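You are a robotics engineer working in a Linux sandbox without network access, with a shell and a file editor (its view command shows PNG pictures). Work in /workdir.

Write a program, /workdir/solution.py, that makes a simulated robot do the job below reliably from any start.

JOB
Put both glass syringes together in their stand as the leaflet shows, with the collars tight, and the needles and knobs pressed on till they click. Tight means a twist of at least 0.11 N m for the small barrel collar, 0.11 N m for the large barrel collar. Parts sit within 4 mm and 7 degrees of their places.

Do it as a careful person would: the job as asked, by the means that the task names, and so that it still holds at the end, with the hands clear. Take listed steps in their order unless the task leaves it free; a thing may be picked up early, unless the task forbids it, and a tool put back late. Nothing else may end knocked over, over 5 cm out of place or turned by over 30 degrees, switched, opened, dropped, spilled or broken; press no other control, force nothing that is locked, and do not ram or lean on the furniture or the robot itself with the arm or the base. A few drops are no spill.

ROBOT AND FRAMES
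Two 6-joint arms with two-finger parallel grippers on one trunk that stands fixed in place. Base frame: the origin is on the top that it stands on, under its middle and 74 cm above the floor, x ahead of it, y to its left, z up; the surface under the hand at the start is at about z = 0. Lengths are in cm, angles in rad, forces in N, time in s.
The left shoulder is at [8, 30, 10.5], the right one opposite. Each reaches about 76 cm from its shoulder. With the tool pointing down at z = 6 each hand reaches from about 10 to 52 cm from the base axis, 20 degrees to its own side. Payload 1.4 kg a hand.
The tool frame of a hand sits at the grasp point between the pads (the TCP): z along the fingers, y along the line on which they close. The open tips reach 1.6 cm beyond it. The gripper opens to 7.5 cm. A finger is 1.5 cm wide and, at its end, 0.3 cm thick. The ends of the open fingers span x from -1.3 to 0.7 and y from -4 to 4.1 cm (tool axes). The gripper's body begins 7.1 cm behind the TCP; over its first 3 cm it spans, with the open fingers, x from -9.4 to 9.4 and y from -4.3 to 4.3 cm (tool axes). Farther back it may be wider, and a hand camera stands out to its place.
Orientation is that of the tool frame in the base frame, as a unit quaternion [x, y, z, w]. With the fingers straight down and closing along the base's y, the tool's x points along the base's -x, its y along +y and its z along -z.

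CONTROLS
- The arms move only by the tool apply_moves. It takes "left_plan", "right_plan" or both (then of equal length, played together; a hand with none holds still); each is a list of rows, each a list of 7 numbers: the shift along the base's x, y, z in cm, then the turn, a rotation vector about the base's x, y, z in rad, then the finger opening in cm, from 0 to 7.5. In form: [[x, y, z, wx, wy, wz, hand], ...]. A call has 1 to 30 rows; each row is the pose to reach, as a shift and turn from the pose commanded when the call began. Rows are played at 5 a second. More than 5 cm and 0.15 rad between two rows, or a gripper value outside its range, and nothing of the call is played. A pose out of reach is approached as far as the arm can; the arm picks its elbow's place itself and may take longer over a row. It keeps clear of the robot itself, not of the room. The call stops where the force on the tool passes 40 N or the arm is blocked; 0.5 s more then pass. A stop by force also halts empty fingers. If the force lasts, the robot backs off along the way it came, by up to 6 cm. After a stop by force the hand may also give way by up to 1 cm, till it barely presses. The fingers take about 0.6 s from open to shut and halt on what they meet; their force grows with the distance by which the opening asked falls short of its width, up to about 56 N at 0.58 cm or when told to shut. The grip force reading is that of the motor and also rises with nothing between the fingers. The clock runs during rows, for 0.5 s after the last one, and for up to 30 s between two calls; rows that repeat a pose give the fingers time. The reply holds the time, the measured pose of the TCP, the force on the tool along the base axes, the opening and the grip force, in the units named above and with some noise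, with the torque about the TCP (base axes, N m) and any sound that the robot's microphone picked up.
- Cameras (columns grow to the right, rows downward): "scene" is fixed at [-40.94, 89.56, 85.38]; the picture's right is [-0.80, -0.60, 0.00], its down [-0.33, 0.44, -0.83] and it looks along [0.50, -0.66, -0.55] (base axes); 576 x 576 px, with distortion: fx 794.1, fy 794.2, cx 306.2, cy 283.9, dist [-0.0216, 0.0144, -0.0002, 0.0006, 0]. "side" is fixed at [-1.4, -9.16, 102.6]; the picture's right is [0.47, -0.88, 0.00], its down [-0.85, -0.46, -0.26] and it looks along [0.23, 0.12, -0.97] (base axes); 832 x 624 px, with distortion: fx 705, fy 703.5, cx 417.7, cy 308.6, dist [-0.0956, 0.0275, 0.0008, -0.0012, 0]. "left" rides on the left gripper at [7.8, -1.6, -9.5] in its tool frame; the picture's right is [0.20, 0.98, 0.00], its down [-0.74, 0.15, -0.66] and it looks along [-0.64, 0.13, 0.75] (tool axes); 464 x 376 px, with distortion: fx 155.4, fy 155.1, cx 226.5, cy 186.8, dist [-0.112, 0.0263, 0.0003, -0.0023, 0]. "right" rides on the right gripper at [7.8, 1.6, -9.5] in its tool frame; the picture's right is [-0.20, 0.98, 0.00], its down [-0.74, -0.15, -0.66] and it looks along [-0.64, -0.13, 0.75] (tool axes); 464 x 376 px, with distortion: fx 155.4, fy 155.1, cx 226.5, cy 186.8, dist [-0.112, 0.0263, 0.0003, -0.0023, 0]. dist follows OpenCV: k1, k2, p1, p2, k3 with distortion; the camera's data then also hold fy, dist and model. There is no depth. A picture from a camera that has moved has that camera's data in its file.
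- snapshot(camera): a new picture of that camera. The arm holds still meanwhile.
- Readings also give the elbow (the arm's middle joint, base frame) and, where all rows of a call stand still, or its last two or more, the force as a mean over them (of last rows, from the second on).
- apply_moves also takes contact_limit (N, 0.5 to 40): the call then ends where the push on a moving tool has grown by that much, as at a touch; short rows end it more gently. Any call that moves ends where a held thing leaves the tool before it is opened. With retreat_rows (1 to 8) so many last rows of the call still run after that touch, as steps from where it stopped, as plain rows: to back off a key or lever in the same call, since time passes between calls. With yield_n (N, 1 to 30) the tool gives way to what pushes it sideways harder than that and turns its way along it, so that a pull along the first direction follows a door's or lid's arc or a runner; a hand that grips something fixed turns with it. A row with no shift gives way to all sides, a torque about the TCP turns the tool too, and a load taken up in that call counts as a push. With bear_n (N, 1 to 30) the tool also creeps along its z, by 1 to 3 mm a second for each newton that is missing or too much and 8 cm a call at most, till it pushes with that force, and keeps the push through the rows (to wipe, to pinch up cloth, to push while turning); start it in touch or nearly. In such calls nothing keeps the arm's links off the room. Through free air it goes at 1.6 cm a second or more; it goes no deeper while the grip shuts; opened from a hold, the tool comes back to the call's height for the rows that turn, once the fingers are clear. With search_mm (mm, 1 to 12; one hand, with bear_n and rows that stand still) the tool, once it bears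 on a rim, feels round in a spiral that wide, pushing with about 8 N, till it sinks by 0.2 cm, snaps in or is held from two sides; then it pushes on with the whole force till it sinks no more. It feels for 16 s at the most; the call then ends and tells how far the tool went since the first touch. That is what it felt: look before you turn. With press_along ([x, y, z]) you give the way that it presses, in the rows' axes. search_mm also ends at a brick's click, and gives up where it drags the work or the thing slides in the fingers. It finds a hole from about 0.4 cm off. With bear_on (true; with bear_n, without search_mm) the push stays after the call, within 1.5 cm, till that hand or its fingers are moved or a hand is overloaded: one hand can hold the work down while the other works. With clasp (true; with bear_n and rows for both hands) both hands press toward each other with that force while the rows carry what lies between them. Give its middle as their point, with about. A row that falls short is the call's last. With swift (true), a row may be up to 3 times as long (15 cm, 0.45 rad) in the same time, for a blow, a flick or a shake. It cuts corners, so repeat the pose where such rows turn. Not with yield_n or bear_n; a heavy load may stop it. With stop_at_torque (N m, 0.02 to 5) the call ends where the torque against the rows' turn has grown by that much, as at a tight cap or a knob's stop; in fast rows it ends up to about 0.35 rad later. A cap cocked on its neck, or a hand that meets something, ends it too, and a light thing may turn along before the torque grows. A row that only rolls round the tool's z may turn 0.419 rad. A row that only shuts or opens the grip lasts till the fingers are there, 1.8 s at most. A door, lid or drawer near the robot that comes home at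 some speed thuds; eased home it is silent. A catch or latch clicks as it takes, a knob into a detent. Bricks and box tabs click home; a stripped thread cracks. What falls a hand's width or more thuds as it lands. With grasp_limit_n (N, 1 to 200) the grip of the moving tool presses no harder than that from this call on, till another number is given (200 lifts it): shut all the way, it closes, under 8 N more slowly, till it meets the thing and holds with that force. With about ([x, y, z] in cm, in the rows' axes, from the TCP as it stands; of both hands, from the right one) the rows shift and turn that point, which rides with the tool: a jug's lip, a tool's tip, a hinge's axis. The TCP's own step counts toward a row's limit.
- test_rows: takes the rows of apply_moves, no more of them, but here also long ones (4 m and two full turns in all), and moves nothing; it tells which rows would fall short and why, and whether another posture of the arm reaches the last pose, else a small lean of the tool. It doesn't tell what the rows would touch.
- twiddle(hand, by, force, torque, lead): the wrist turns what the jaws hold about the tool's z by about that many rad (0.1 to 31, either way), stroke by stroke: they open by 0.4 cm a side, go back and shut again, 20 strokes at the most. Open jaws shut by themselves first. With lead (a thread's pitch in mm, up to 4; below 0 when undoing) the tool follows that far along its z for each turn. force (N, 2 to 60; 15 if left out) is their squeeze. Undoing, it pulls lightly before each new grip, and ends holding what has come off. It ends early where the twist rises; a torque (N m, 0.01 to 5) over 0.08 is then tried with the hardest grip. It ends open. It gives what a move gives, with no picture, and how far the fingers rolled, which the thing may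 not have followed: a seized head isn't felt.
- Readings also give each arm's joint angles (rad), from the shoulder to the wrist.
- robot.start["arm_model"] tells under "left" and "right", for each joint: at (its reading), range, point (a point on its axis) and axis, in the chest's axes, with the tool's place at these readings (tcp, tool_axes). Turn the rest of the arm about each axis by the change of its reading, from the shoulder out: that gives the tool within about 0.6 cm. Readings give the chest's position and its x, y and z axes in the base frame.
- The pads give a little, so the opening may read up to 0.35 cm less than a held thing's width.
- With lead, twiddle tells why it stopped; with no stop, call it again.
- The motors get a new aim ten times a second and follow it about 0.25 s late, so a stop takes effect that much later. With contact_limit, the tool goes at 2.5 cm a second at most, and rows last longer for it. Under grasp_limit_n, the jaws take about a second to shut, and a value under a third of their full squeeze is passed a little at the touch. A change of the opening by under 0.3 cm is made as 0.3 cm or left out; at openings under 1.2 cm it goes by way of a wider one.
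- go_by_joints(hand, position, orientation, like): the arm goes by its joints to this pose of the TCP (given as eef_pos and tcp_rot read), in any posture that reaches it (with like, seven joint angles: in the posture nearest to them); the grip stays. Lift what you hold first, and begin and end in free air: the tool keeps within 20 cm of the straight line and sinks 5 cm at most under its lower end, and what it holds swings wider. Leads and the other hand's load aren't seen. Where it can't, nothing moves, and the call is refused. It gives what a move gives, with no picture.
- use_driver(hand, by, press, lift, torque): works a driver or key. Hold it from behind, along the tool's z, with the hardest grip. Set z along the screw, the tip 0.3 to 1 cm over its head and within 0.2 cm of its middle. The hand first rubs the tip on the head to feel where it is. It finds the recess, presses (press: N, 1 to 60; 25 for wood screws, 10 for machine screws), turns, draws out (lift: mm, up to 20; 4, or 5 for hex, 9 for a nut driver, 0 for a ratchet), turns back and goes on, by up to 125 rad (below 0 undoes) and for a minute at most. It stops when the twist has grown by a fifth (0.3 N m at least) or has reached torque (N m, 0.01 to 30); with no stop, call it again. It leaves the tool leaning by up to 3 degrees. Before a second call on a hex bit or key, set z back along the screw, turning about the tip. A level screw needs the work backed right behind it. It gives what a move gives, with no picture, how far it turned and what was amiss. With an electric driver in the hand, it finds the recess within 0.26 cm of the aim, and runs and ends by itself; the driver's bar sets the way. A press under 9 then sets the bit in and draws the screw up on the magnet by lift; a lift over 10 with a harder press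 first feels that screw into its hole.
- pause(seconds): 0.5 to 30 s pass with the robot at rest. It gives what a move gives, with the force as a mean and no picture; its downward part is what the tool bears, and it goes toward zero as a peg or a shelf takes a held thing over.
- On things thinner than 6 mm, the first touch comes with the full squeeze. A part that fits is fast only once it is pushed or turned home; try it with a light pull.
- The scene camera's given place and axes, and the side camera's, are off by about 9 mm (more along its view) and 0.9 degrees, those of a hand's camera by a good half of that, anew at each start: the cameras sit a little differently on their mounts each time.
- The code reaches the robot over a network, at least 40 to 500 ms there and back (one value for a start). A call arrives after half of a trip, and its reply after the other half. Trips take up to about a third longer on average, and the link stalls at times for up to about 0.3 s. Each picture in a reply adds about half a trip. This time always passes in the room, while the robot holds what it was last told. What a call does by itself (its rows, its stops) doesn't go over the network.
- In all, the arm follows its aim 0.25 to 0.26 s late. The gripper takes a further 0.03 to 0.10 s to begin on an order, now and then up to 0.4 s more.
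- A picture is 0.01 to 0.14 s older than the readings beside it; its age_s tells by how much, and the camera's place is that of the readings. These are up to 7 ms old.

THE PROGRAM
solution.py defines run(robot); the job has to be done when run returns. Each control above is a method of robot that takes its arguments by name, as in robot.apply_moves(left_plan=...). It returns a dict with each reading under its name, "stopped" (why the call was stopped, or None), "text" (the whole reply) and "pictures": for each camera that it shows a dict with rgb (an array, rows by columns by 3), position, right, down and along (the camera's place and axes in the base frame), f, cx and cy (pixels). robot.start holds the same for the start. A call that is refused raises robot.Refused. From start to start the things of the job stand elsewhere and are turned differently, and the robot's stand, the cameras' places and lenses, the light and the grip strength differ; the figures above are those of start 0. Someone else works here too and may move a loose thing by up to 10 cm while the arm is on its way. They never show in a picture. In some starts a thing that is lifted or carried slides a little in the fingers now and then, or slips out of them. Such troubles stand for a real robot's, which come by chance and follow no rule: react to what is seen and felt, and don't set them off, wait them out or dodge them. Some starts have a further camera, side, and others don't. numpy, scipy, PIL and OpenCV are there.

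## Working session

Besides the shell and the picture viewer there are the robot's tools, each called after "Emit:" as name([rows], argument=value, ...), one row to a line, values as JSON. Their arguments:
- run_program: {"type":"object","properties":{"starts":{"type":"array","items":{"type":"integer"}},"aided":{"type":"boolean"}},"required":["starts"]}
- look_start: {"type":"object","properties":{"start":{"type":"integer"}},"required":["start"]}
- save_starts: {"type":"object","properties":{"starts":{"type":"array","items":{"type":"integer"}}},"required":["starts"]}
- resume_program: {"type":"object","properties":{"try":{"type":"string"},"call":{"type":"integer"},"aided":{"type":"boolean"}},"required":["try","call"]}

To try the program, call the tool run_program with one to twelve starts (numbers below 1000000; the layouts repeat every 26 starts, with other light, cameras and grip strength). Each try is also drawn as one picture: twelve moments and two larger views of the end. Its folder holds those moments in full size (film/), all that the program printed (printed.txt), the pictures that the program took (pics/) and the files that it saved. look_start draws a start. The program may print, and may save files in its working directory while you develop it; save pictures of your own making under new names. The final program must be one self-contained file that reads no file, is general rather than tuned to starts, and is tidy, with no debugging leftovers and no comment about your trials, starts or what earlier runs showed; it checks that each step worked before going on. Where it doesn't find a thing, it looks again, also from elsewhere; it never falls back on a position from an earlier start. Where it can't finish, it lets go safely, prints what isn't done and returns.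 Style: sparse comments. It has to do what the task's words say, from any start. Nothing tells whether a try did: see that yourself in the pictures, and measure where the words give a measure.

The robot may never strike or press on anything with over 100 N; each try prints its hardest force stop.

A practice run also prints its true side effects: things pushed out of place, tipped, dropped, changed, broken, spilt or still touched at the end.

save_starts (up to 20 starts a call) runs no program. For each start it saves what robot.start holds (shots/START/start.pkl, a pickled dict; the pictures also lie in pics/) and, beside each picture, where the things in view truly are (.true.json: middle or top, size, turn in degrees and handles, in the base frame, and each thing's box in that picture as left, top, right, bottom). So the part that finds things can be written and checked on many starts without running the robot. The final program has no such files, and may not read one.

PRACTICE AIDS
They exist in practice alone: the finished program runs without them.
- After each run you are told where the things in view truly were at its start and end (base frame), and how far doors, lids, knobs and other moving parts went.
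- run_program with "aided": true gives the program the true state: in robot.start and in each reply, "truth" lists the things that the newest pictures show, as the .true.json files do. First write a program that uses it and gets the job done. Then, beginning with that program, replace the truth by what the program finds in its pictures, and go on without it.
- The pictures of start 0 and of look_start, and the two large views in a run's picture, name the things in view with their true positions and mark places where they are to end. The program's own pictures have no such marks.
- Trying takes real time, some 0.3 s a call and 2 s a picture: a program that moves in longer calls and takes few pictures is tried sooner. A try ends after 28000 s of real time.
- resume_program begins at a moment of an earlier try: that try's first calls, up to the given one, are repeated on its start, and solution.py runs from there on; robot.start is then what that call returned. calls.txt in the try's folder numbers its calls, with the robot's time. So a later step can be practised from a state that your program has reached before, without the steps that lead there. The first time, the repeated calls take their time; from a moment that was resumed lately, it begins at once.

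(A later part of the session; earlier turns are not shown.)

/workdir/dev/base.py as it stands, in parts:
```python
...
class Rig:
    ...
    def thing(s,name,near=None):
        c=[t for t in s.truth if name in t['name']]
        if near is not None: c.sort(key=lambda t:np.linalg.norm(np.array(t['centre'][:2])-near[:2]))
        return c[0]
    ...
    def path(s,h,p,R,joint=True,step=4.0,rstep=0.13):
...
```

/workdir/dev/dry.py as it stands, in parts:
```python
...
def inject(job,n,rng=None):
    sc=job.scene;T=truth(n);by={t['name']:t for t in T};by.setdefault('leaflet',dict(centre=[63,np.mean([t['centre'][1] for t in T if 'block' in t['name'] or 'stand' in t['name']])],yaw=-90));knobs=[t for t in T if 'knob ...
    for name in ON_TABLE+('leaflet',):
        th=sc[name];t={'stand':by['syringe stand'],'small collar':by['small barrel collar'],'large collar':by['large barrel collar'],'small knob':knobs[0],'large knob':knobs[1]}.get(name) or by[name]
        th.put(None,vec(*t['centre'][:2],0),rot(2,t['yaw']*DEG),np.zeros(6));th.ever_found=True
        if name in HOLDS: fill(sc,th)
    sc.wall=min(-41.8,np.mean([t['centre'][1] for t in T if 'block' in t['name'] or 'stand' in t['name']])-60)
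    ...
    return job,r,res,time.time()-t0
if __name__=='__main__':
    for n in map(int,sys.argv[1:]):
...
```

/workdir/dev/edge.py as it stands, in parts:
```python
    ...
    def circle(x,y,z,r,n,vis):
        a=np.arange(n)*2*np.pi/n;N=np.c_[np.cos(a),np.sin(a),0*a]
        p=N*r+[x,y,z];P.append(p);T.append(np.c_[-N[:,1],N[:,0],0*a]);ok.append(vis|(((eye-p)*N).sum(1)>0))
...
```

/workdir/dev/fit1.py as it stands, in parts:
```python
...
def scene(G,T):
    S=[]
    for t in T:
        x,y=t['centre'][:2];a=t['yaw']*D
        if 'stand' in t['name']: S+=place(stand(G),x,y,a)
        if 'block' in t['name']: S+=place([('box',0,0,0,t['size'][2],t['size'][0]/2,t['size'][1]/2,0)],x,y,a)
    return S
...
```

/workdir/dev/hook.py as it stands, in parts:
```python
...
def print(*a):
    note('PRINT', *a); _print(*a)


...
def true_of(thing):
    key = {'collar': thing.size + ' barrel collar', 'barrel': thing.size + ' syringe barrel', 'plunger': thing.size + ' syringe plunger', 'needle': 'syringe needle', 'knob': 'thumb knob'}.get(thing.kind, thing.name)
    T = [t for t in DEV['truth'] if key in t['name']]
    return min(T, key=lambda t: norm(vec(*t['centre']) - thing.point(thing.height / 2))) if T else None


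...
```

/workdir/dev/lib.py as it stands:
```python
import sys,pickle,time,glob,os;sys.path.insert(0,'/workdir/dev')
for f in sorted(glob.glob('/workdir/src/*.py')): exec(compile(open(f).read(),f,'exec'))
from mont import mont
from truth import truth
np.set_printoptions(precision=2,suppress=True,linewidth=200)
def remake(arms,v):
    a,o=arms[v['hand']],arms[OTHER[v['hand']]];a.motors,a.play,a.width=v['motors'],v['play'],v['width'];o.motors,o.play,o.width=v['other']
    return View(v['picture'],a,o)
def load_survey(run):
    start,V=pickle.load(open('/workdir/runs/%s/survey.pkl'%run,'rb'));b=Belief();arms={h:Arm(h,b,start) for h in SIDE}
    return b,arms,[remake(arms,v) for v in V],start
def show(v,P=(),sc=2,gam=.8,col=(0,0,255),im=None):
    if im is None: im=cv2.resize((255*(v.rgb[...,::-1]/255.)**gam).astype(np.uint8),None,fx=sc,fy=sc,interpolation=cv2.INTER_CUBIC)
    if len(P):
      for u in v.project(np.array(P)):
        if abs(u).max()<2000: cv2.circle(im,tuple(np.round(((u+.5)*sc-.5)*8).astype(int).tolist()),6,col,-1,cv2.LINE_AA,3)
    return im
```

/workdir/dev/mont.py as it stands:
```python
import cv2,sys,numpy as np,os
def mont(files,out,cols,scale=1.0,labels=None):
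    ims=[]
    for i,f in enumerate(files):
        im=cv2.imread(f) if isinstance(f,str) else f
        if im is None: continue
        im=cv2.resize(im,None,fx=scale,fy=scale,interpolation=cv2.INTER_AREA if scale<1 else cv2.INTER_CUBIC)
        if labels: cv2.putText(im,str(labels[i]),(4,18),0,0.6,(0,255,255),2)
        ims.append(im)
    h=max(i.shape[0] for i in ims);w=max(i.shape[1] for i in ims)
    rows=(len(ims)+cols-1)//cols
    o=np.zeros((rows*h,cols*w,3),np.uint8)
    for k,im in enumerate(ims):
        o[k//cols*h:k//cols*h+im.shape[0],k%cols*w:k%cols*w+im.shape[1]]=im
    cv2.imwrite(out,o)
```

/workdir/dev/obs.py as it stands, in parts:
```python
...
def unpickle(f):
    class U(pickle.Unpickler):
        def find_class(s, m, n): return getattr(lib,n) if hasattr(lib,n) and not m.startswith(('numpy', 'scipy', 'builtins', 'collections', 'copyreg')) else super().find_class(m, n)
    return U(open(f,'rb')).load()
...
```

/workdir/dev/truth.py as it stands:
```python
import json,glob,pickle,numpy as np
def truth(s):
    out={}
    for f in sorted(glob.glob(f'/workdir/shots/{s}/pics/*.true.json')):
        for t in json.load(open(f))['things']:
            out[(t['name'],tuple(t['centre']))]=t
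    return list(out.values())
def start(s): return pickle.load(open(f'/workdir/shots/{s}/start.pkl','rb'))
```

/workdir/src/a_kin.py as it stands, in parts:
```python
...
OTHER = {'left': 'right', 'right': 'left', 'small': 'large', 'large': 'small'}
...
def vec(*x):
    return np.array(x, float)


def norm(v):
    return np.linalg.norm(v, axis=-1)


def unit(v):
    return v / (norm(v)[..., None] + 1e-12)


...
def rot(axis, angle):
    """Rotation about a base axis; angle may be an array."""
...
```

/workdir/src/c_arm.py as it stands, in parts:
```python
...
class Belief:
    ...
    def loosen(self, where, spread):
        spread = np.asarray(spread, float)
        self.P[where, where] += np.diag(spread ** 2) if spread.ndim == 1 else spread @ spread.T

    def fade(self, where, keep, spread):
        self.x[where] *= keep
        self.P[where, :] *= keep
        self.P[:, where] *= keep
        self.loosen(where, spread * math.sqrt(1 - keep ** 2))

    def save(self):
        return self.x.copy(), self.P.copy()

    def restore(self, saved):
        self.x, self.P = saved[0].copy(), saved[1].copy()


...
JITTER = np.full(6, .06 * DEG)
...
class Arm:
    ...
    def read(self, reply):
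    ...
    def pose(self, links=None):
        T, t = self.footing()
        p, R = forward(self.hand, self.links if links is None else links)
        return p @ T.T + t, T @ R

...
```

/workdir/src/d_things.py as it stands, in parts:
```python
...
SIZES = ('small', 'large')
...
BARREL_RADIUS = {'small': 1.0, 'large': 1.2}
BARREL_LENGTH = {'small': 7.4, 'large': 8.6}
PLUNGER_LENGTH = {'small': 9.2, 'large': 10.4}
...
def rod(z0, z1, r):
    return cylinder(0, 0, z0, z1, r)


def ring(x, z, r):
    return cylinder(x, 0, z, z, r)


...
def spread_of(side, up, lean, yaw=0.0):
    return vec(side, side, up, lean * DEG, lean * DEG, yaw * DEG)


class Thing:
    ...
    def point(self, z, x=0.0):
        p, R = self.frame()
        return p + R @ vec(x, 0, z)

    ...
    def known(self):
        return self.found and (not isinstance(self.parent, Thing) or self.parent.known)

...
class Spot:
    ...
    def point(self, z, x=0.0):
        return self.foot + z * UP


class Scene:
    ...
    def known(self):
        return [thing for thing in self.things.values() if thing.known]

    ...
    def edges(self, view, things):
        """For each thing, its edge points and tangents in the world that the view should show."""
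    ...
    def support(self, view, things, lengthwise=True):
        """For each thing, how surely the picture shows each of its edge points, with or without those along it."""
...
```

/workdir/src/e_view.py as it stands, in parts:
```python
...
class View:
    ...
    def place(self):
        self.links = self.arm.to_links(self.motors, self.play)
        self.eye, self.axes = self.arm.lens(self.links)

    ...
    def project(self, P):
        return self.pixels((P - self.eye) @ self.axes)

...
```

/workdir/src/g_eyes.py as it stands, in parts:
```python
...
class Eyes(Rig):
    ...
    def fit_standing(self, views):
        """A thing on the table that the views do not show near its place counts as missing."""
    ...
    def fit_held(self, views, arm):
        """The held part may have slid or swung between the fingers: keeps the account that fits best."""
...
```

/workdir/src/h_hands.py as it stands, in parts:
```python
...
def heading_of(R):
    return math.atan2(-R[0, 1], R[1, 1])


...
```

View /workdir/v/a.png

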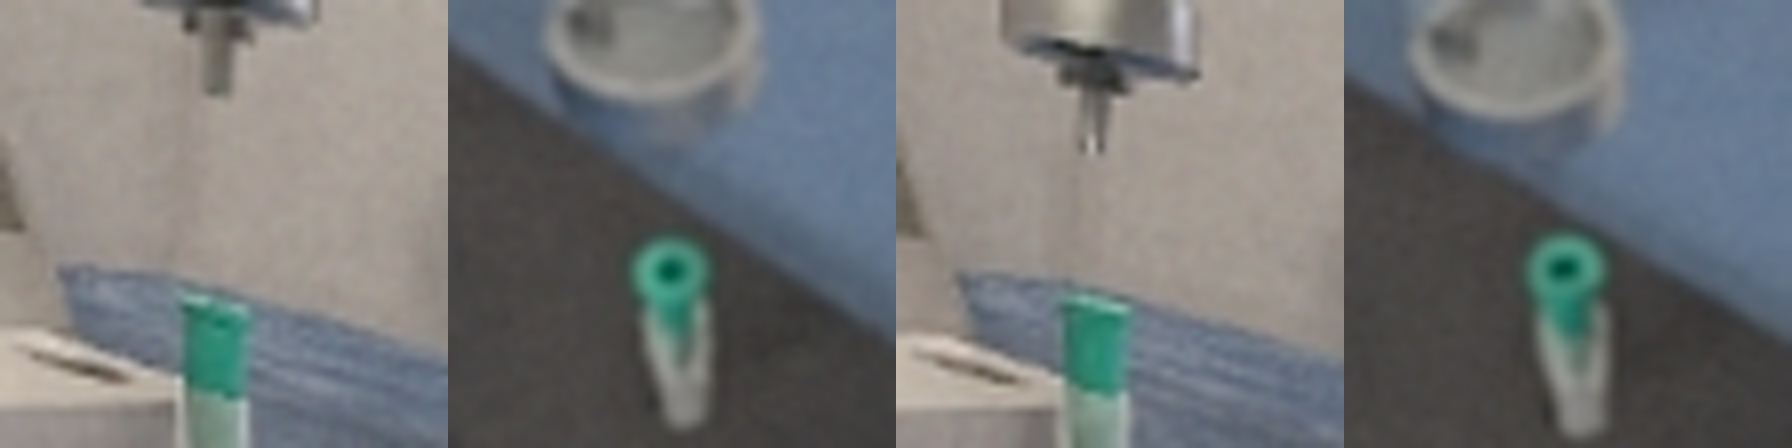

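```bash
cd /workdir/runs && python3 - <<'P'
import re,glob
for f in sorted(glob.glob('029*/log.txt')):
    L=open(f).read().split('\n');out=[]
    for i,l in enumerate(L):
        if '!!' in l and 'snap' in l:
            m=re.search(r'press (\d+): (\S+) \((\S+); (\S+);',L[i+1])
            out.append('%s N %s lat %s'%(m[1],m[2],m[4]) if m else L[i+1][:50])
    print(f[9:11],out)
P
awk '/^\[7[6-9][0-9] |^\[8[0-2][0-9] /' 029_start52/log.txt | cut -c1-250 | head -44; ls 029_start71/ck* 029_start52/ck*| tr '\n' ' '
```

```text
52 ['15 N 0.73 lat 0.17', '15 N 0.77 lat 0.17']
53 ['12 N 0.37 lat 0.26', '9 N 0.47 lat 0.13', '15 N 0.55 lat 0.42', '15 N 0.51 lat 0.15']
54 ['12 N 0.27 lat 0.17', '12 N 0.26 lat 0.11', '24 N 1.10 lat 0.12', '21 N 0.76 lat 0.16']
57 ['12 N 0.48 lat 0.10', '12 N 0.46 lat 0.06', '24 N 1.12 lat 0.21', '18 N 0.99 lat 0.19']
58 ['9 N 0.61 lat 0.03', '15 N 0.62 lat 0.13', '18 N 0.98 lat 0.03', '18 N 0.76 lat 0.07']
61 ['15 N 0.69 lat 0.10', '15 N 0.68 lat 0.07', '15 N 0.76 lat 0.03', '[888 1419s]    SLIP? large knob rel [ 1.47 -0.48 -']
62 ['9 N 0.55 lat 0.10', '12 N 0.57 lat 0.11', '18 N 0.65 lat 0.05', '21 N 1.08 lat 0.09']
69 ['9 N 0.54 lat 0.12', '6 N 0.61 lat 0.05', '15 N 0.83 lat 0.32', '18 N 0.83 lat 0.16']
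71 ['15 N 0.70 lat 0.07']
72 ['9 N 0.30 lat 0.12', '12 N 0.35 lat 0.18', '18 N 0.77 lat 0.16', '21 N 1.01 lat 0.23']
73 ['12 N 0.57 lat 0.06', '15 N 0.75 lat 0.04', '18 N 0.83 lat 0.01', '21 N 0.96 lat 0.13']
76 ['9 N 0.32 lat 0.09', '12 N 0.62 lat 0.10', '[827 1267s]    SLIP? small knob rel [ 0.65  0.24 -', '21 N 0.74 lat 0.05']
[761 1081s]    see left pblo 0.80/284 [-0.1 0.4 0. ] | skno 0.67/59 [-0.3 0.5 0. ] | lkno 0.58/40 [-0.  0.5 0. ]
[768 1087s]    glide miss [0.04 0.04 0.09] [ 0.08 -0.11  0.23] lag -0.18
[770 1090s]    width 2.29
[773 1097s]    held [7.07 3.83 1.31 -7.88 -11.21 2.84]
[773 1097s]    see left sbar 0.63/24 [-0.3 0.1 0.1] | splu 0.60/32 [-0.3 0.1 -0. ] | scol 0.72/55 [-0.3 0.2 0.1] | skno 0.75/30 [-0.5 0.4 0.2]t1 | lbar 0.70/17 [-0.3 0.2 0.1] | lplu 0.42/28 [-0.3 0.1 0. ] | lcol 0.69/52 [-0.3 0.2 0.1]
[776 1100s]    held [5.32 0.92 -0.98 -15.60 -20.73 0.36]
[776 1100s]    see right sbar 0.53/30 [-0.3 0.1 0.1] | splu 0.76/30 [-0.3 0.1 -0. ] | scol 0.54/37 [-0.3 0.2 0.1] | skno 0.49/21 [-0.5 0.4 0.1]t1 | lbar 0.74/32 [-0.3 0.2 0.1] | lplu 0.66/32 [-0.3 0.2 0. ] | lcol 0.55/35 [-0.3 0.1 0.1]
[776 1100s]    see left sbar 0.56/22 [-0.3 0.1 0.1] | splu 0.53/32 [-0.3 0.1 -0. ] | scol 0.70/55 [-0.3 0.2 0.1] | skno 0.69/30 [-0.5 0.4 0.1]t1 | lbar 0.70/16 [-0.3 0.2 0.1] | lplu 0.48/28 [-0.3 0.2 0. ] | lcol 0.70/54 [-0.3 0.1 0.1]
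[779 1103s]    glide miss [0.01 0.02 0.03] [ 0.3  0.  -0.1] lag -0.07
[783 1107s]    lower -0.09/0.08(-2;0.07) -0.07/0.28(-0;0.20) -0.07/0.50(0;0.21) -0.06/0.70(4;0.17)
[785 1108s]      press 3: -0.09 (4; 0.21; 0.5)
[786 1109s]      press 6: -0.10 (6; 0.15; 0.4)
[787 1110s]      press 9: 0.04 (9; 0.02; 0.5)
[788 1111s]      press 12: 0.07 (11; 0.06; 0.6)
[789 1112s]      press 15: 0.11 (14; 0.21; 0.4)
[790 1113s]      press 18: 0.14 (16; 0.31; 0.5)
[791 1114s]      press 21: 0.32 (21; 0.32; 0.7)
[792 1116s]      press 24: 0.40 (24; 0.39; 1.0)
[793 1116s]    SLIP? small knob rel [ 1.05 -0.77 -0.56] [ 0.89 -0.56 -0.23] tilt 85 centre [16.70 12.60 18.00] width 2.29
[793 1116s]      press 27: 2.52 (12; 0.20; 3.7)
[794 1118s]      press 13: 2.62 (11; 0.22; 2.0)
[795 1120s]      press 0: 2.53 (2; 0.29; 2.5)
[801 1124s]    held [-13.59 -13.21 -11.76 -13.86 -16.99 -12.78]
[801 1124s]    see right sbar 0.50/30 [-0.2 0.1 0.1]t176 | splu 0.42/22 [-0.2 -0.1 -0. ]t4 | scol 0.51/37 [-0.1 -0.1 0.1]t176 | skno 0.43/16 [-0.3 0.1 -1.2]t80 | lbar 0.74/30 [-0.3 0.1 0.1] | lplu 0.64/32 [-0.3 0.1 0. ] | lcol 0.60/35 [-0.3 0.1 0.1]
[801 1124s]    see left ssta 0.59/280 [-0.3 0.2 0. ] | nblo 0.61/30 [-0.3 0.3 0. ] | sbar 0.42/34 [-0.2 0.1 0.1]t176 | splu 0.66/26 [-0.2 -0.1 -0. ]t4 | snee 0.24/15 [-0.4 0.6 -0. ]t176 | scol 0.50/62 [-0.1 -0.1 0.1]t176 | skno 0.32/24 [-0.3 0.1 -1.2
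[804 1127s]    glide miss [ 0.01 -0.04  0.01] [-0.04  0.19  0.1 ] lag 0.09
[812 1134s]    lower -0.06/0.02(2;0.02) 0.15/0.01(3;0.05) 0.37/-0.00(2;0.02) 0.55/0.02(3;0.03) 0.78/-0.01(1;0.05) 0.99/-0.01(-0;0.05) 1.13/0.04(1;0.04) 1.26/0.08(-0;0.06)
[813 1135s]      press 3: 1.28 (3; 0.05; 0.3)
[814 1136s]      press 6: 1.29 (7; 0.07; 0.5)
[815 1137s]      press 9: 1.36 (10; 0.19; 0.3)
[816 1138s]      press 12: 1.48 (12; 0.18; 0.4)
[817 1139s]      press 15: 1.51 (15; 0.14; 0.5)
[818 1140s]      press 18: 1.57 (18; 0.22; 0.5)
[819 1141s]      press 21: 1.79 (18; 0.11; 0.4)
[820 1142s]      press 10: 1.59 (12; 0.35; 0.6)
[821 1144s]      press 0: 1.40 (2; 0.26; 1.2)
[827 1148s]    held [-5.55 -8.12 -9.88 -14.77 -18.75 -15.75]
[827 1148s]    see right sbar 0.49/30 [-0.2 0.1 0.1]t176 | splu 0.62/30 [-0.2 -0. -0. ]t4 | scol 0.55/37 [-0.2 -0.  0.1]t176 | skno 0.39/24 [-0.3 0.2 -1.3]t91 | lbar 0.75/30 [-0.3 0.1 0.1] | lplu 0.64/32 [-0.3 0.1 0. ] | lcol 0.56/35 [-0.3 0.1 0.1]
[827 1148s]    see left sbar 0.37/22 [-0.2 0.1 0.1]t176 | splu 0.54/32 [-0.2 -0. -0. ]t4 | scol 0.45/59 [-0.2 -0.  0.1]t176 | skno 0.42/27 [-0.3 0.2 -1.3]t91 | lbar 0.66/23 [-0.3 0.1 0.1] | lplu 0.49/42 [-0.3 0.1 0. ] | lcol 0.67/78 [-0.3 0.1 0.1]
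029_start52/ck0044.pkl 029_start52/ck0089.pkl 029_start52/ck0132.pkl 029_start52/ck0181.pkl 029_start52/ck0221.pkl 029_start52/ck0272.pkl 029_start52/ck0308.pkl 029_start52/ck0359.pkl 029_start52/ck0406.pkl 029_start52/ck0444.pkl 029_start52/ck0484.pkl 029_start52/ck0623.pkl 029_start52/ck0756.pkl 029_start71/ck0045.pkl 029_start71/ck0095.pkl 029_start71/ck0138.pkl 029_start71/ck0187.pkl 029_start71/ck0222.pkl 
```

```bash
cd /workdir && cat >> dev/obs.py <<'P'
def crops(run,n,name,z,half=32,sc=7,refit=True):
    job,views,T=unpickle('/workdir/runs/%s/o%04d.pkl'%(run,n));out=[]
    for v in views: v.smooth=cv2.GaussianBlur(v.rgb.astype(np.float32),(0,0),.6)
    if refit:
        job.fit_standing(views)
        for a in job.arms.values():
            if a.held: job.fit_held(views,a)
    for v in views:
        v.place();u=v.project(job.scene[name].point(z)[None])[0].astype(int)
        im=cv2.copyMakeBorder(v.rgb[...,::-1],90,90,90,90,0)[u[1]+90-half:u[1]+90+half,u[0]+90-half:u[0]+90+half]
        im=cv2.resize((255*(im/255.)**.6).astype(np.uint8),None,fx=sc,fy=sc,interpolation=cv2.INTER_CUBIC)
        for P,_ in job.scene.edges(v,[t for t in job.scene.known() if t.kind!='leaflet']):
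            for w in v.project(P): cv2.circle(im,tuple(np.round(((w-u+half+.5)*sc-.5)*8).astype(int).tolist()),12,(0,0,255),-1,cv2.LINE_AA,3)
        out.append(np.ascontiguousarray(im[::-1,::-1]));print(n,v.arm.hand,'dist %.1f'%norm(job.scene[name].point(z)-v.eye),unit(job.scene[name].point(z)-v.eye))
    return out
P
awk '/^\[75[6-9] |^\[76[0-9] /' runs/029_start52/log.txt | cut -c1-250; python3 - <<'P'
import sys;sys.path.insert(0,'dev')
from obs import *
mont(crops('029_start52',761,'small knob',1,30,7)+crops('029_start52',776,'small knob',-.5,30,7),'v/a.png',3)
P
```

```text
[756 1072s] === DONE tighten collar (large)
[756 1072s] plan small knob left 2.46 [[33.00 -45.00] [33.00 -60.00]]
[759 1079s]    see left pblo 0.84/222 [-0.1 0.4 0. ] | skno 0.78/47 [-0.3 0.5 0. ] | lkno 0.63/35 [0. 0.5 0. ]
[761 1081s]    see left pblo 0.80/284 [-0.1 0.4 0. ] | skno 0.67/59 [-0.3 0.5 0. ] | lkno 0.58/40 [-0.  0.5 0. ]
[768 1087s]    glide miss [0.04 0.04 0.09] [ 0.08 -0.11  0.23] lag -0.18
761 left dist 14.2 [ 0.68 -0.53 -0.5 ]
776 right dist 23.4 [0.15 0.98 0.1 ]
776 left dist 13.8 [ 0.56 -0.71 -0.43]
```

View /workdir/v/a.png

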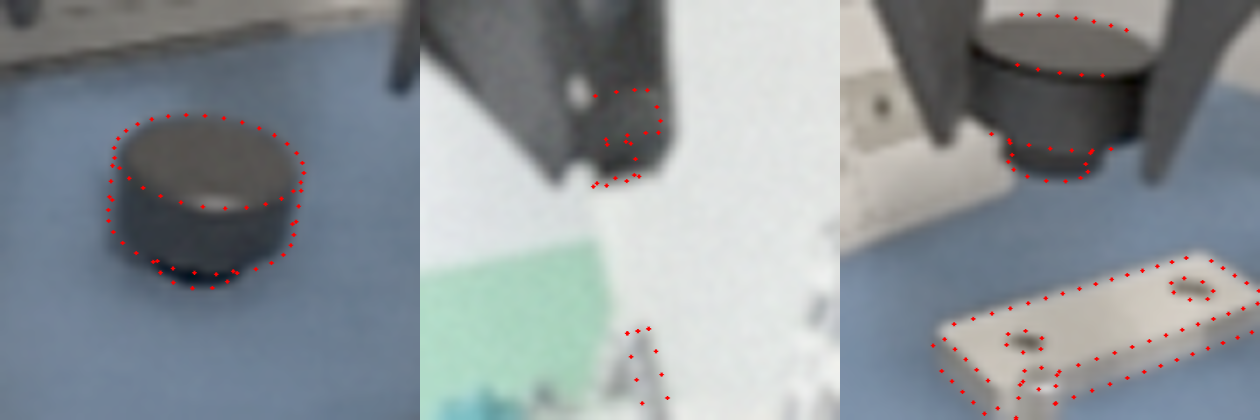

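```bash
cd /workdir && cat > dev/rel1.py <<'P'
# relative error of held part against its target after the two-view observation
from obs import *
import lib,re
def true_of(T,thing):
    key={'collar':thing.size+' barrel collar','barrel':thing.size+' syringe barrel','plunger':thing.size+' syringe plunger','needle':'syringe needle','knob':'thumb knob'}.get(thing.kind,thing.name)
    T=[t for t in T if key in t['name']]
    return min(T,key=lambda t:norm(vec(*t['centre'])-thing.point(thing.height/2))) if T else None
def load(f):
    job,views,T=unpickle(f)
    for v in views: v.smooth=cv2.GaussianBlur(v.rgb.astype(np.float32),(0,0),.6)
    return job,views,T
def fit(job,views):
    job.fit_standing(views)
    for a in job.arms.values():
        if a.held: job.fit_held(views,a)
def cases(runs):
    for run in runs:
        F=sorted(glob.glob(run+'/o*.pkl'));last=None;state=[]
        for f in F:
            n=len(glob.glob(f[:-4]+'[lr].jpg'));state.append(n)
        for i in range(2,len(F)):
            if state[i]==2 and state[i-1]==1 and state[i-2]==1: yield F[i-2],F[i-1],F[i]
def evaluate(f0,f1,f2,tweak=None):
    job,views,T=load(f1);arm=views[0].arm;part=arm.held
    if part is None: return
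    j0=unpickle(f0)[0];fresh=j0.arms[arm.hand].held is None
    if tweak and fresh: tweak(job,arm,part)
    fit(job,views);saved=job.belief.save()
    job,views,T=load(f2);job.belief.restore(saved);arm=job.arms[arm.hand];part=arm.held
    if part is None: return
    job.belief.fade(job.arms[OTHER[arm.hand]].jitter,0,JITTER);fit(job,views)
    sc=job.scene;near=lambda names:min((sc[n] for n in names),key=lambda t:norm((t.point(0)-part.point(0))[:2]))
    if part.kind=='barrel':
        nd=sc[part.size+' needle'];target=nd if nd.parent is not part and norm((nd.point(0)-part.point(0))[:2])<2 else sc['stand']
    else: target=sc[part.size+(' barrel' if part.kind=='plunger' else ' plunger')]
    a,b=true_of(T,part),true_of(T,target)
    if not(a and b): return
    e=(part.point(part.height/2)-a['centre'])-(target.point(target.height/2)-b['centre'])
    H=rot(2,heading_of(arm.pose()[1]));ray=part.point(0)-views[0].eye
    return part.kind+'>'+target.kind,e@H,norm(ray),f2[-24:-4]
def report(tweak=None,runs=None,worst=2):
    out=collections.defaultdict(list)
    for c in cases(runs or sorted(glob.glob('/workdir/runs/029_*'))):
        r=evaluate(*c,tweak)
        if r: out[r[0]].append(r[1:])
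    for k,v in sorted(out.items()):
        E=np.array([x[0] for x in v]);w=np.argsort(-norm(E[:,:2]))[:worst]
        print('%-16s n %2d mean %s sd %s dist %.0f worst'%(k,len(E),E.mean(0),E.std(0),np.mean([x[1] for x in v])),[(v[i][2][-8:],str(E[i])) for i in w],flush=True)
if __name__=='__main__':
    if sys.argv[1]=='0': report()
    else:
        def tweak(job,arm,part): part.loosen(vec(.2,.03,.1,0,0,0),0)
        report(tweak)
P
cd dev; export OMP_NUM_THREADS=1 OPENBLAS_NUM_THREADS=1; (python3 rel1.py 0 > /tmp/d1.txt 2>&1 & python3 rel1.py 1 > /tmp/d2.txt 2>&1; wait); cat /tmp/d1.txt; echo; cat /tmp/d2.txt
```

```text
barrel>needle    n 24 mean [ 0.08 -0.02  0.13] sd [0.14 0.05 0.04] dist 21 worst [('62/o0256', '[0.65 0.03 0.03]'), ('69/o0260', '[ 0.22 -0.06  0.1 ]')]
barrel>stand     n 24 mean [0.14 0.   0.06] sd [0.05 0.06 0.04] dist 20 worst [('72/o0069', '[ 0.27 -0.11  0.07]'), ('57/o0072', '[0.2  0.09 0.12]')]
collar>plunger   n 22 mean [0.04 0.02 0.04] sd [0.06 0.06 0.05] dist 22 worst [('54/o0484', '[ 0.14  0.1  -0.07]'), ('61/o0449', '[ 0.07  0.12 -0.02]')]
knob>plunger     n 21 mean [-0.12  0.01  0.07] sd [0.1  0.06 0.04] dist 21 worst [('52/o0776', '[-0.34 -0.04  0.18]'), ('57/o0805', '[-0.17  0.16  0.12]')]
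plunger>barrel   n 21 mean [-0.03 -0.   -0.02] sd [0.06 0.05 0.04] dist 20 worst [('54/o0391', '[-0.15  0.05 -0.02]'), ('53/o0337', '[-0.11 -0.06 -0.01]')]

barrel>needle    n 24 mean [ 0.08 -0.02  0.13] sd [0.08 0.05 0.04] dist 21 worst [('53/o0256', '[ 0.26 -0.09  0.06]'), ('69/o0260', '[ 0.23 -0.06  0.1 ]')]
barrel>stand     n 24 mean [0.16 0.   0.05] sd [0.04 0.06 0.04] dist 20 worst [('72/o0069', '[ 0.24 -0.1   0.09]'), ('61/o0124', '[ 0.24 -0.    0.  ]')]
collar>plunger   n 22 mean [0.06 0.02 0.04] sd [0.06 0.06 0.05] dist 22 worst [('54/o0484', '[ 0.2   0.09 -0.1 ]'), ('73/o0467', '[0.11 0.12 0.11]')]
knob>plunger     n 21 mean [-0.1   0.02  0.07] sd [0.1  0.07 0.04] dist 21 worst [('52/o0776', '[-0.3  -0.02  0.17]'), ('61/o0821', '[-0.22 -0.    0.09]')]
plunger>barrel   n 21 mean [-0.02 -0.   -0.02] sd [0.05 0.05 0.04] dist 20 worst [('54/o0391', '[-0.11  0.05 -0.05]'), ('52/o0330', '[-0.1  -0.05  0.04]')]
```

```bash
cd /workdir && python3 - <<'P'
import sys;sys.path.insert(0,'dev')
from obs import *
mont(crops('029_start62',256,'large barrel',3,62,5)+crops('029_start71',246,'large barrel',3,62,5)+crops('029_start69',260,'large barrel',3,62,5),'v/a.png',3)
P
```

```text
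256 right dist 24.6 [ 0.11  0.98 -0.14]
256 left dist 13.5 [ 0.76  0.3  -0.57]
246 left dist 19.8 [ 0.42 -0.89  0.18]
246 right dist 14.2 [ 0.5   0.63 -0.6 ]
260 left dist 21.7 [ 0.26 -0.94  0.2 ]
260 right dist 14.8 [ 0.31  0.75 -0.59]
```

View /workdir/v/a.png

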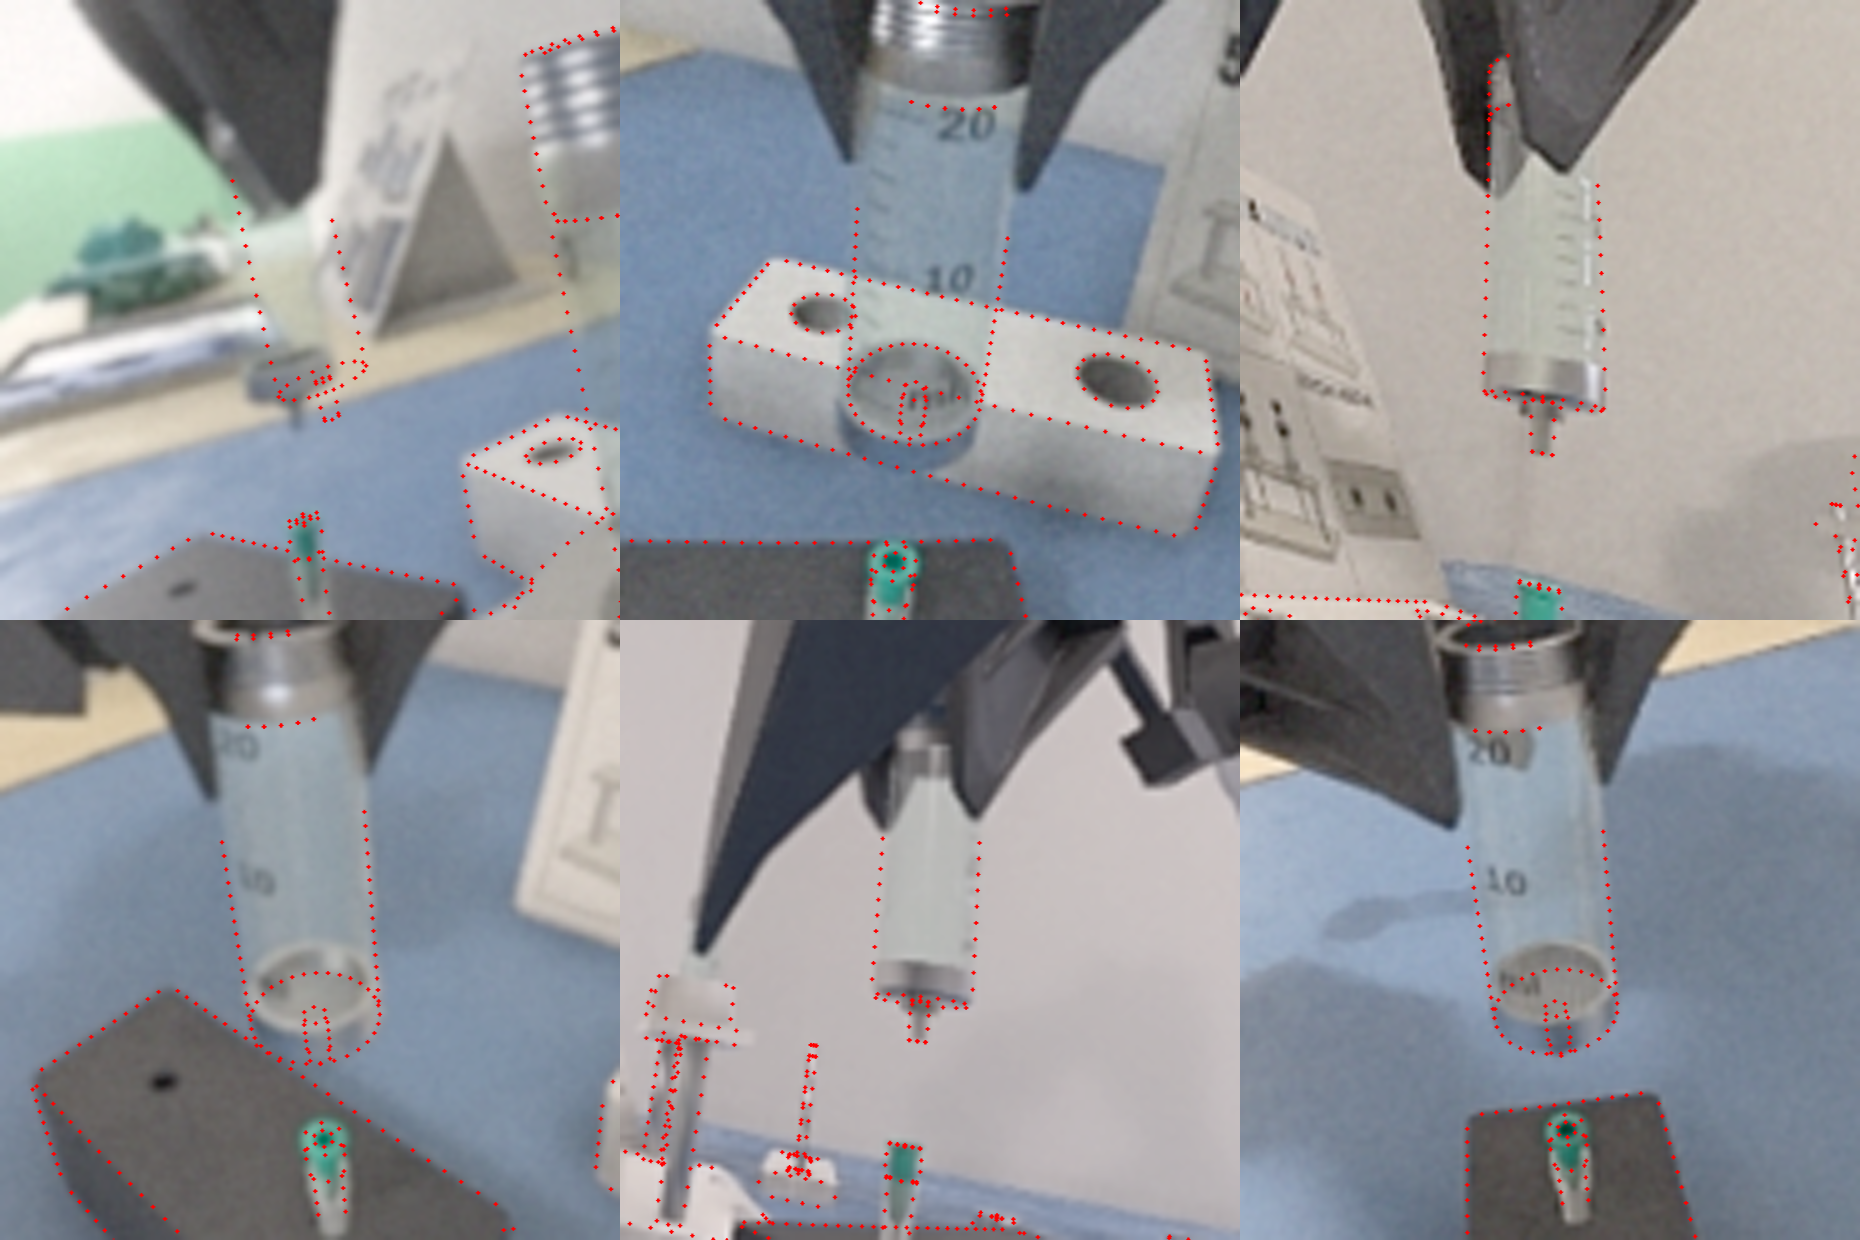

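```bash
cd /workdir && cat > dev/shape1.py <<'P'
from rel1 import *
import random
def barrel(s,p):
    R,H=BARREL_RADIUS[s]+p['dr'],BARREL_LENGTH[s]
    return ([rod(H-p['band'],H,R),rod(p['cup0'],p['cup1'],R),rod(0,p['cup0'],p['noz'])],[rod(p['cup1'],H-p['band'],R+p['dg']),ring(0,H,R-p['wall']),ring(0,p['cup1'],R-p['wall2'])])
def knob(s,p): return ([rod(p['z'],1.6,p['R']),rod(0,p['z'],p['r'])],[])
def needle(s,p): return ([rod(p['z'],6.3,p['R'])],[rod(0,p['z'],p['r']),ring(0,6.3,p['h'])])
def collar(s,p): return ([rod(0,1.3,BARREL_RADIUS[s]+p['R'])],[ring(0,1.3,p['h'])])
def plunger(s,p): return ([rod(0,p['z'],BARREL_RADIUS[s]-p['R']),rod(p['z'],PLUNGER_LENGTH[s],p['r'])],[])
P0=dict(barrel=dict(cup1=1.8,band=1.2,cup0=1.,noz=.22,wall=.2,wall2=.2,dr=0,dg=0),knob=dict(z=.7,R=1.2,r=.5),needle=dict(z=5.5,R=.4,r=.3,h=.2),collar=dict(R=.4,h=.35),plunger=dict(z=1.2,R=.25,r=.25))
def reshape(t,shape): t.opaque,t.solids=np.array(shape[0],float),np.array(shape[0]+shape[1],float)
def main(kind):
    make=globals()[kind];p=dict(P0[kind]);F=sorted(glob.glob('/workdir/runs/029_*/o*.pkl'));random.Random(1).shuffle(F);data=[]
    F.sort(key=lambda f:-len(glob.glob(f[:-4]+'[lr].jpg')))
    for f in F:
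        if '_start52' in f or '_start71' in f: continue
        job,views,T=load(f)
        for s in SIZES: reshape(job.scene[s+' '+kind],make(s,p))
        c=[t for t in job.scene.known() if t.kind==kind and max(norm(t.point(t.height/2)-v.eye) for v in views)<25 and min(norm(t.point(t.height/2)-v.eye) for v in views)<17]
        if not c: continue
        for t in c:
            if isinstance(t.parent,Arm): t.loosen(spread_of(.2,.1,1))
        fit(job,views)
        for t in c: t.loosen(spread_of(.1,.1,.5),t.height/2)
        data.append((job,views,c,job.belief.save()))
        if len(data)>=45: break
    def score(p):
        S=[]
        for job,views,c,saved in data:
            job.belief.restore(saved)
            for t in c: reshape(t,make(t.size,p))
            for v in views: job.scene.fit(v,c)
            for v in views: S+=job.scene.support(v,c)
        return np.concatenate(S).mean()
    for k in p:
        d=vec(-.2,-.1,0,.1,.2)*(1 if k in('cup1','band','cup0','z') else .5);sc=[score({**p,k:p[k]+x}) for x in d];a=np.polyfit(d,sc,2);i=int(np.argmax(sc))
        j=min(max(i,1),3);a=np.polyfit(d[j-1:j+2],sc[j-1:j+2],2);best=np.clip(-a[1]/2/a[0],d[0],d[-1]) if a[0]<0 else d[i]
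        print(kind,k,'%.2f -> %.3f'%(p[k],p[k]+best),(np.array(sc)*100).round(1),len(data),flush=True);p[k]+=best
for kind in sys.argv[1:]: main(kind)
P
cd dev; export OMP_NUM_THREADS=1 OPENBLAS_NUM_THREADS=1; (timeout 560 python3 shape1.py barrel collar > /tmp/d1.txt 2>&1 & timeout 560 python3 shape1.py knob needle plunger > /tmp/d2.txt 2>&1; wait); cat /tmp/d1.txt /tmp/d2.txt
```

```text
barrel cup1 1.80 -> 1.717 [66.6 68.  67.3 64.6 61. ] 45
barrel band 1.20 -> 1.247 [64.5 65.7 67.9 67.9 66.3] 45
barrel cup0 1.00 -> 1.050 [65.5 67.1 68.2 68.2 66.7] 45
barrel noz 0.22 -> 0.165 [68.4 68.4 68.4 68.3 68. ] 45
barrel wall 0.20 -> 0.183 [68.3 68.4 68.5 68.4 68.2] 45
barrel wall2 0.20 -> 0.100 [68.8 68.6 68.5 68.1 67.4] 45
barrel dr 0.00 -> -0.042 [68.1 69.5 68.8 65.3 60.1] 45
barrel dg 0.00 -> -0.019 [68.4 69.4 69.5 68.4 65.7] 45
collar R 0.40 -> 0.389 [66.5 69.6 70.4 68.3 63.2] 45
collar h 0.35 -> 0.337 [70.1 70.3 70.5 70.  68.5] 45
knob z 0.70 -> 0.639 [66.  68.8 68.5 64.  59.6] 45
knob R 1.20 -> 1.169 [67.2 69.4 69.1 65.4 59.8] 45
knob r 0.50 -> 0.600 [68.2 69.1 69.8 70.9 71.7] 45
needle z 5.50 -> 5.530 [54.8 56.5 57.2 57.  57.2] 45
needle R 0.40 -> 0.300 [59.4 58.8 57.3 55.7 54.3] 45
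needle r 0.30 -> 0.276 [58.8 59.3 59.4 55.1 49.1] 45
needle h 0.20 -> 0.116 [60.4 60.3 59.8 59.7 59.8] 45
plunger z 1.20 -> 1.130 [70.6 71.5 71.2 70.2 68.5] 45
plunger R 0.25 -> 0.240 [68.9 71.  71.4 70.5 68.5] 45
plunger r 0.25 -> 0.283 [66.8 69.4 71.4 72.3 67.3] 45
```

```bash
cd /workdir && wc -l src/*.py && cat build.sh && ls dev runs | head -80
```

```text
  137 src/a_kin.py
   92 src/b_space.py
  266 src/c_arm.py
  260 src/d_things.py
  128 src/e_view.py
  101 src/e_wfit.py
  145 src/e_xmap.py
  149 src/f_rig.py
  219 src/g_eyes.py
  359 src/h_hands.py
  135 src/h_screw.py
  118 src/i_job.py
 2109 total
#!/bin/bash
# build.sh            -> final ; build.sh "{cfg}" -> with development hooks
cd /workdir
if [ -z "$1" ]; then cat src/*.py > solution.py; else
python3 - "$1" <<'P'
import sys,glob
open('solution.py','w').write(''.join(open(f).read() for f in sorted(glob.glob('src/*.py')))+open('dev/hook.py').read().replace('__CFG__',sys.argv[1]))
P
fi
python3 -m py_compile solution.py && wc -l solution.py
dev:
__pycache__
arm.py
ast1.py
base.py
cal1.py
cal2.py
cal3.py
cal4.py
cal5.py
cal6.py
cam.py
coll.py
dr2.py
dry.py
edge.py
feas1.py
feas2.py
feas3.py
fing1.py
fing2.py
fit1.py
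fit2.py
hook.py
kin.py
kn1.py
lg.py
lib.py
mock.py
mont.py
mut1.py
nbv.py
obs.py
rel1.py
sc1.py
sc2.py
sc3.py
sc4.py
sc5.py
sc6.py
sc7.py
shape1.py
sift1.py
survey1.py
survey2.py
t1.py
t2.py
t3.py
tab.py
truth.py
vw.py
x_knob.py
x_mut.py
x_pl.py
xp.py

runs:
003_start5
004_start4
005_start4
006_start4
007_start13
007_start25
007_start4
008_start13
008_start25
008_start4
009_start4
010_start4
011_start4
012_start4
013_start4
014_start4
015_start4
016_start4
016_start5
017_start26
017_start28
017_start29
017_start32
```

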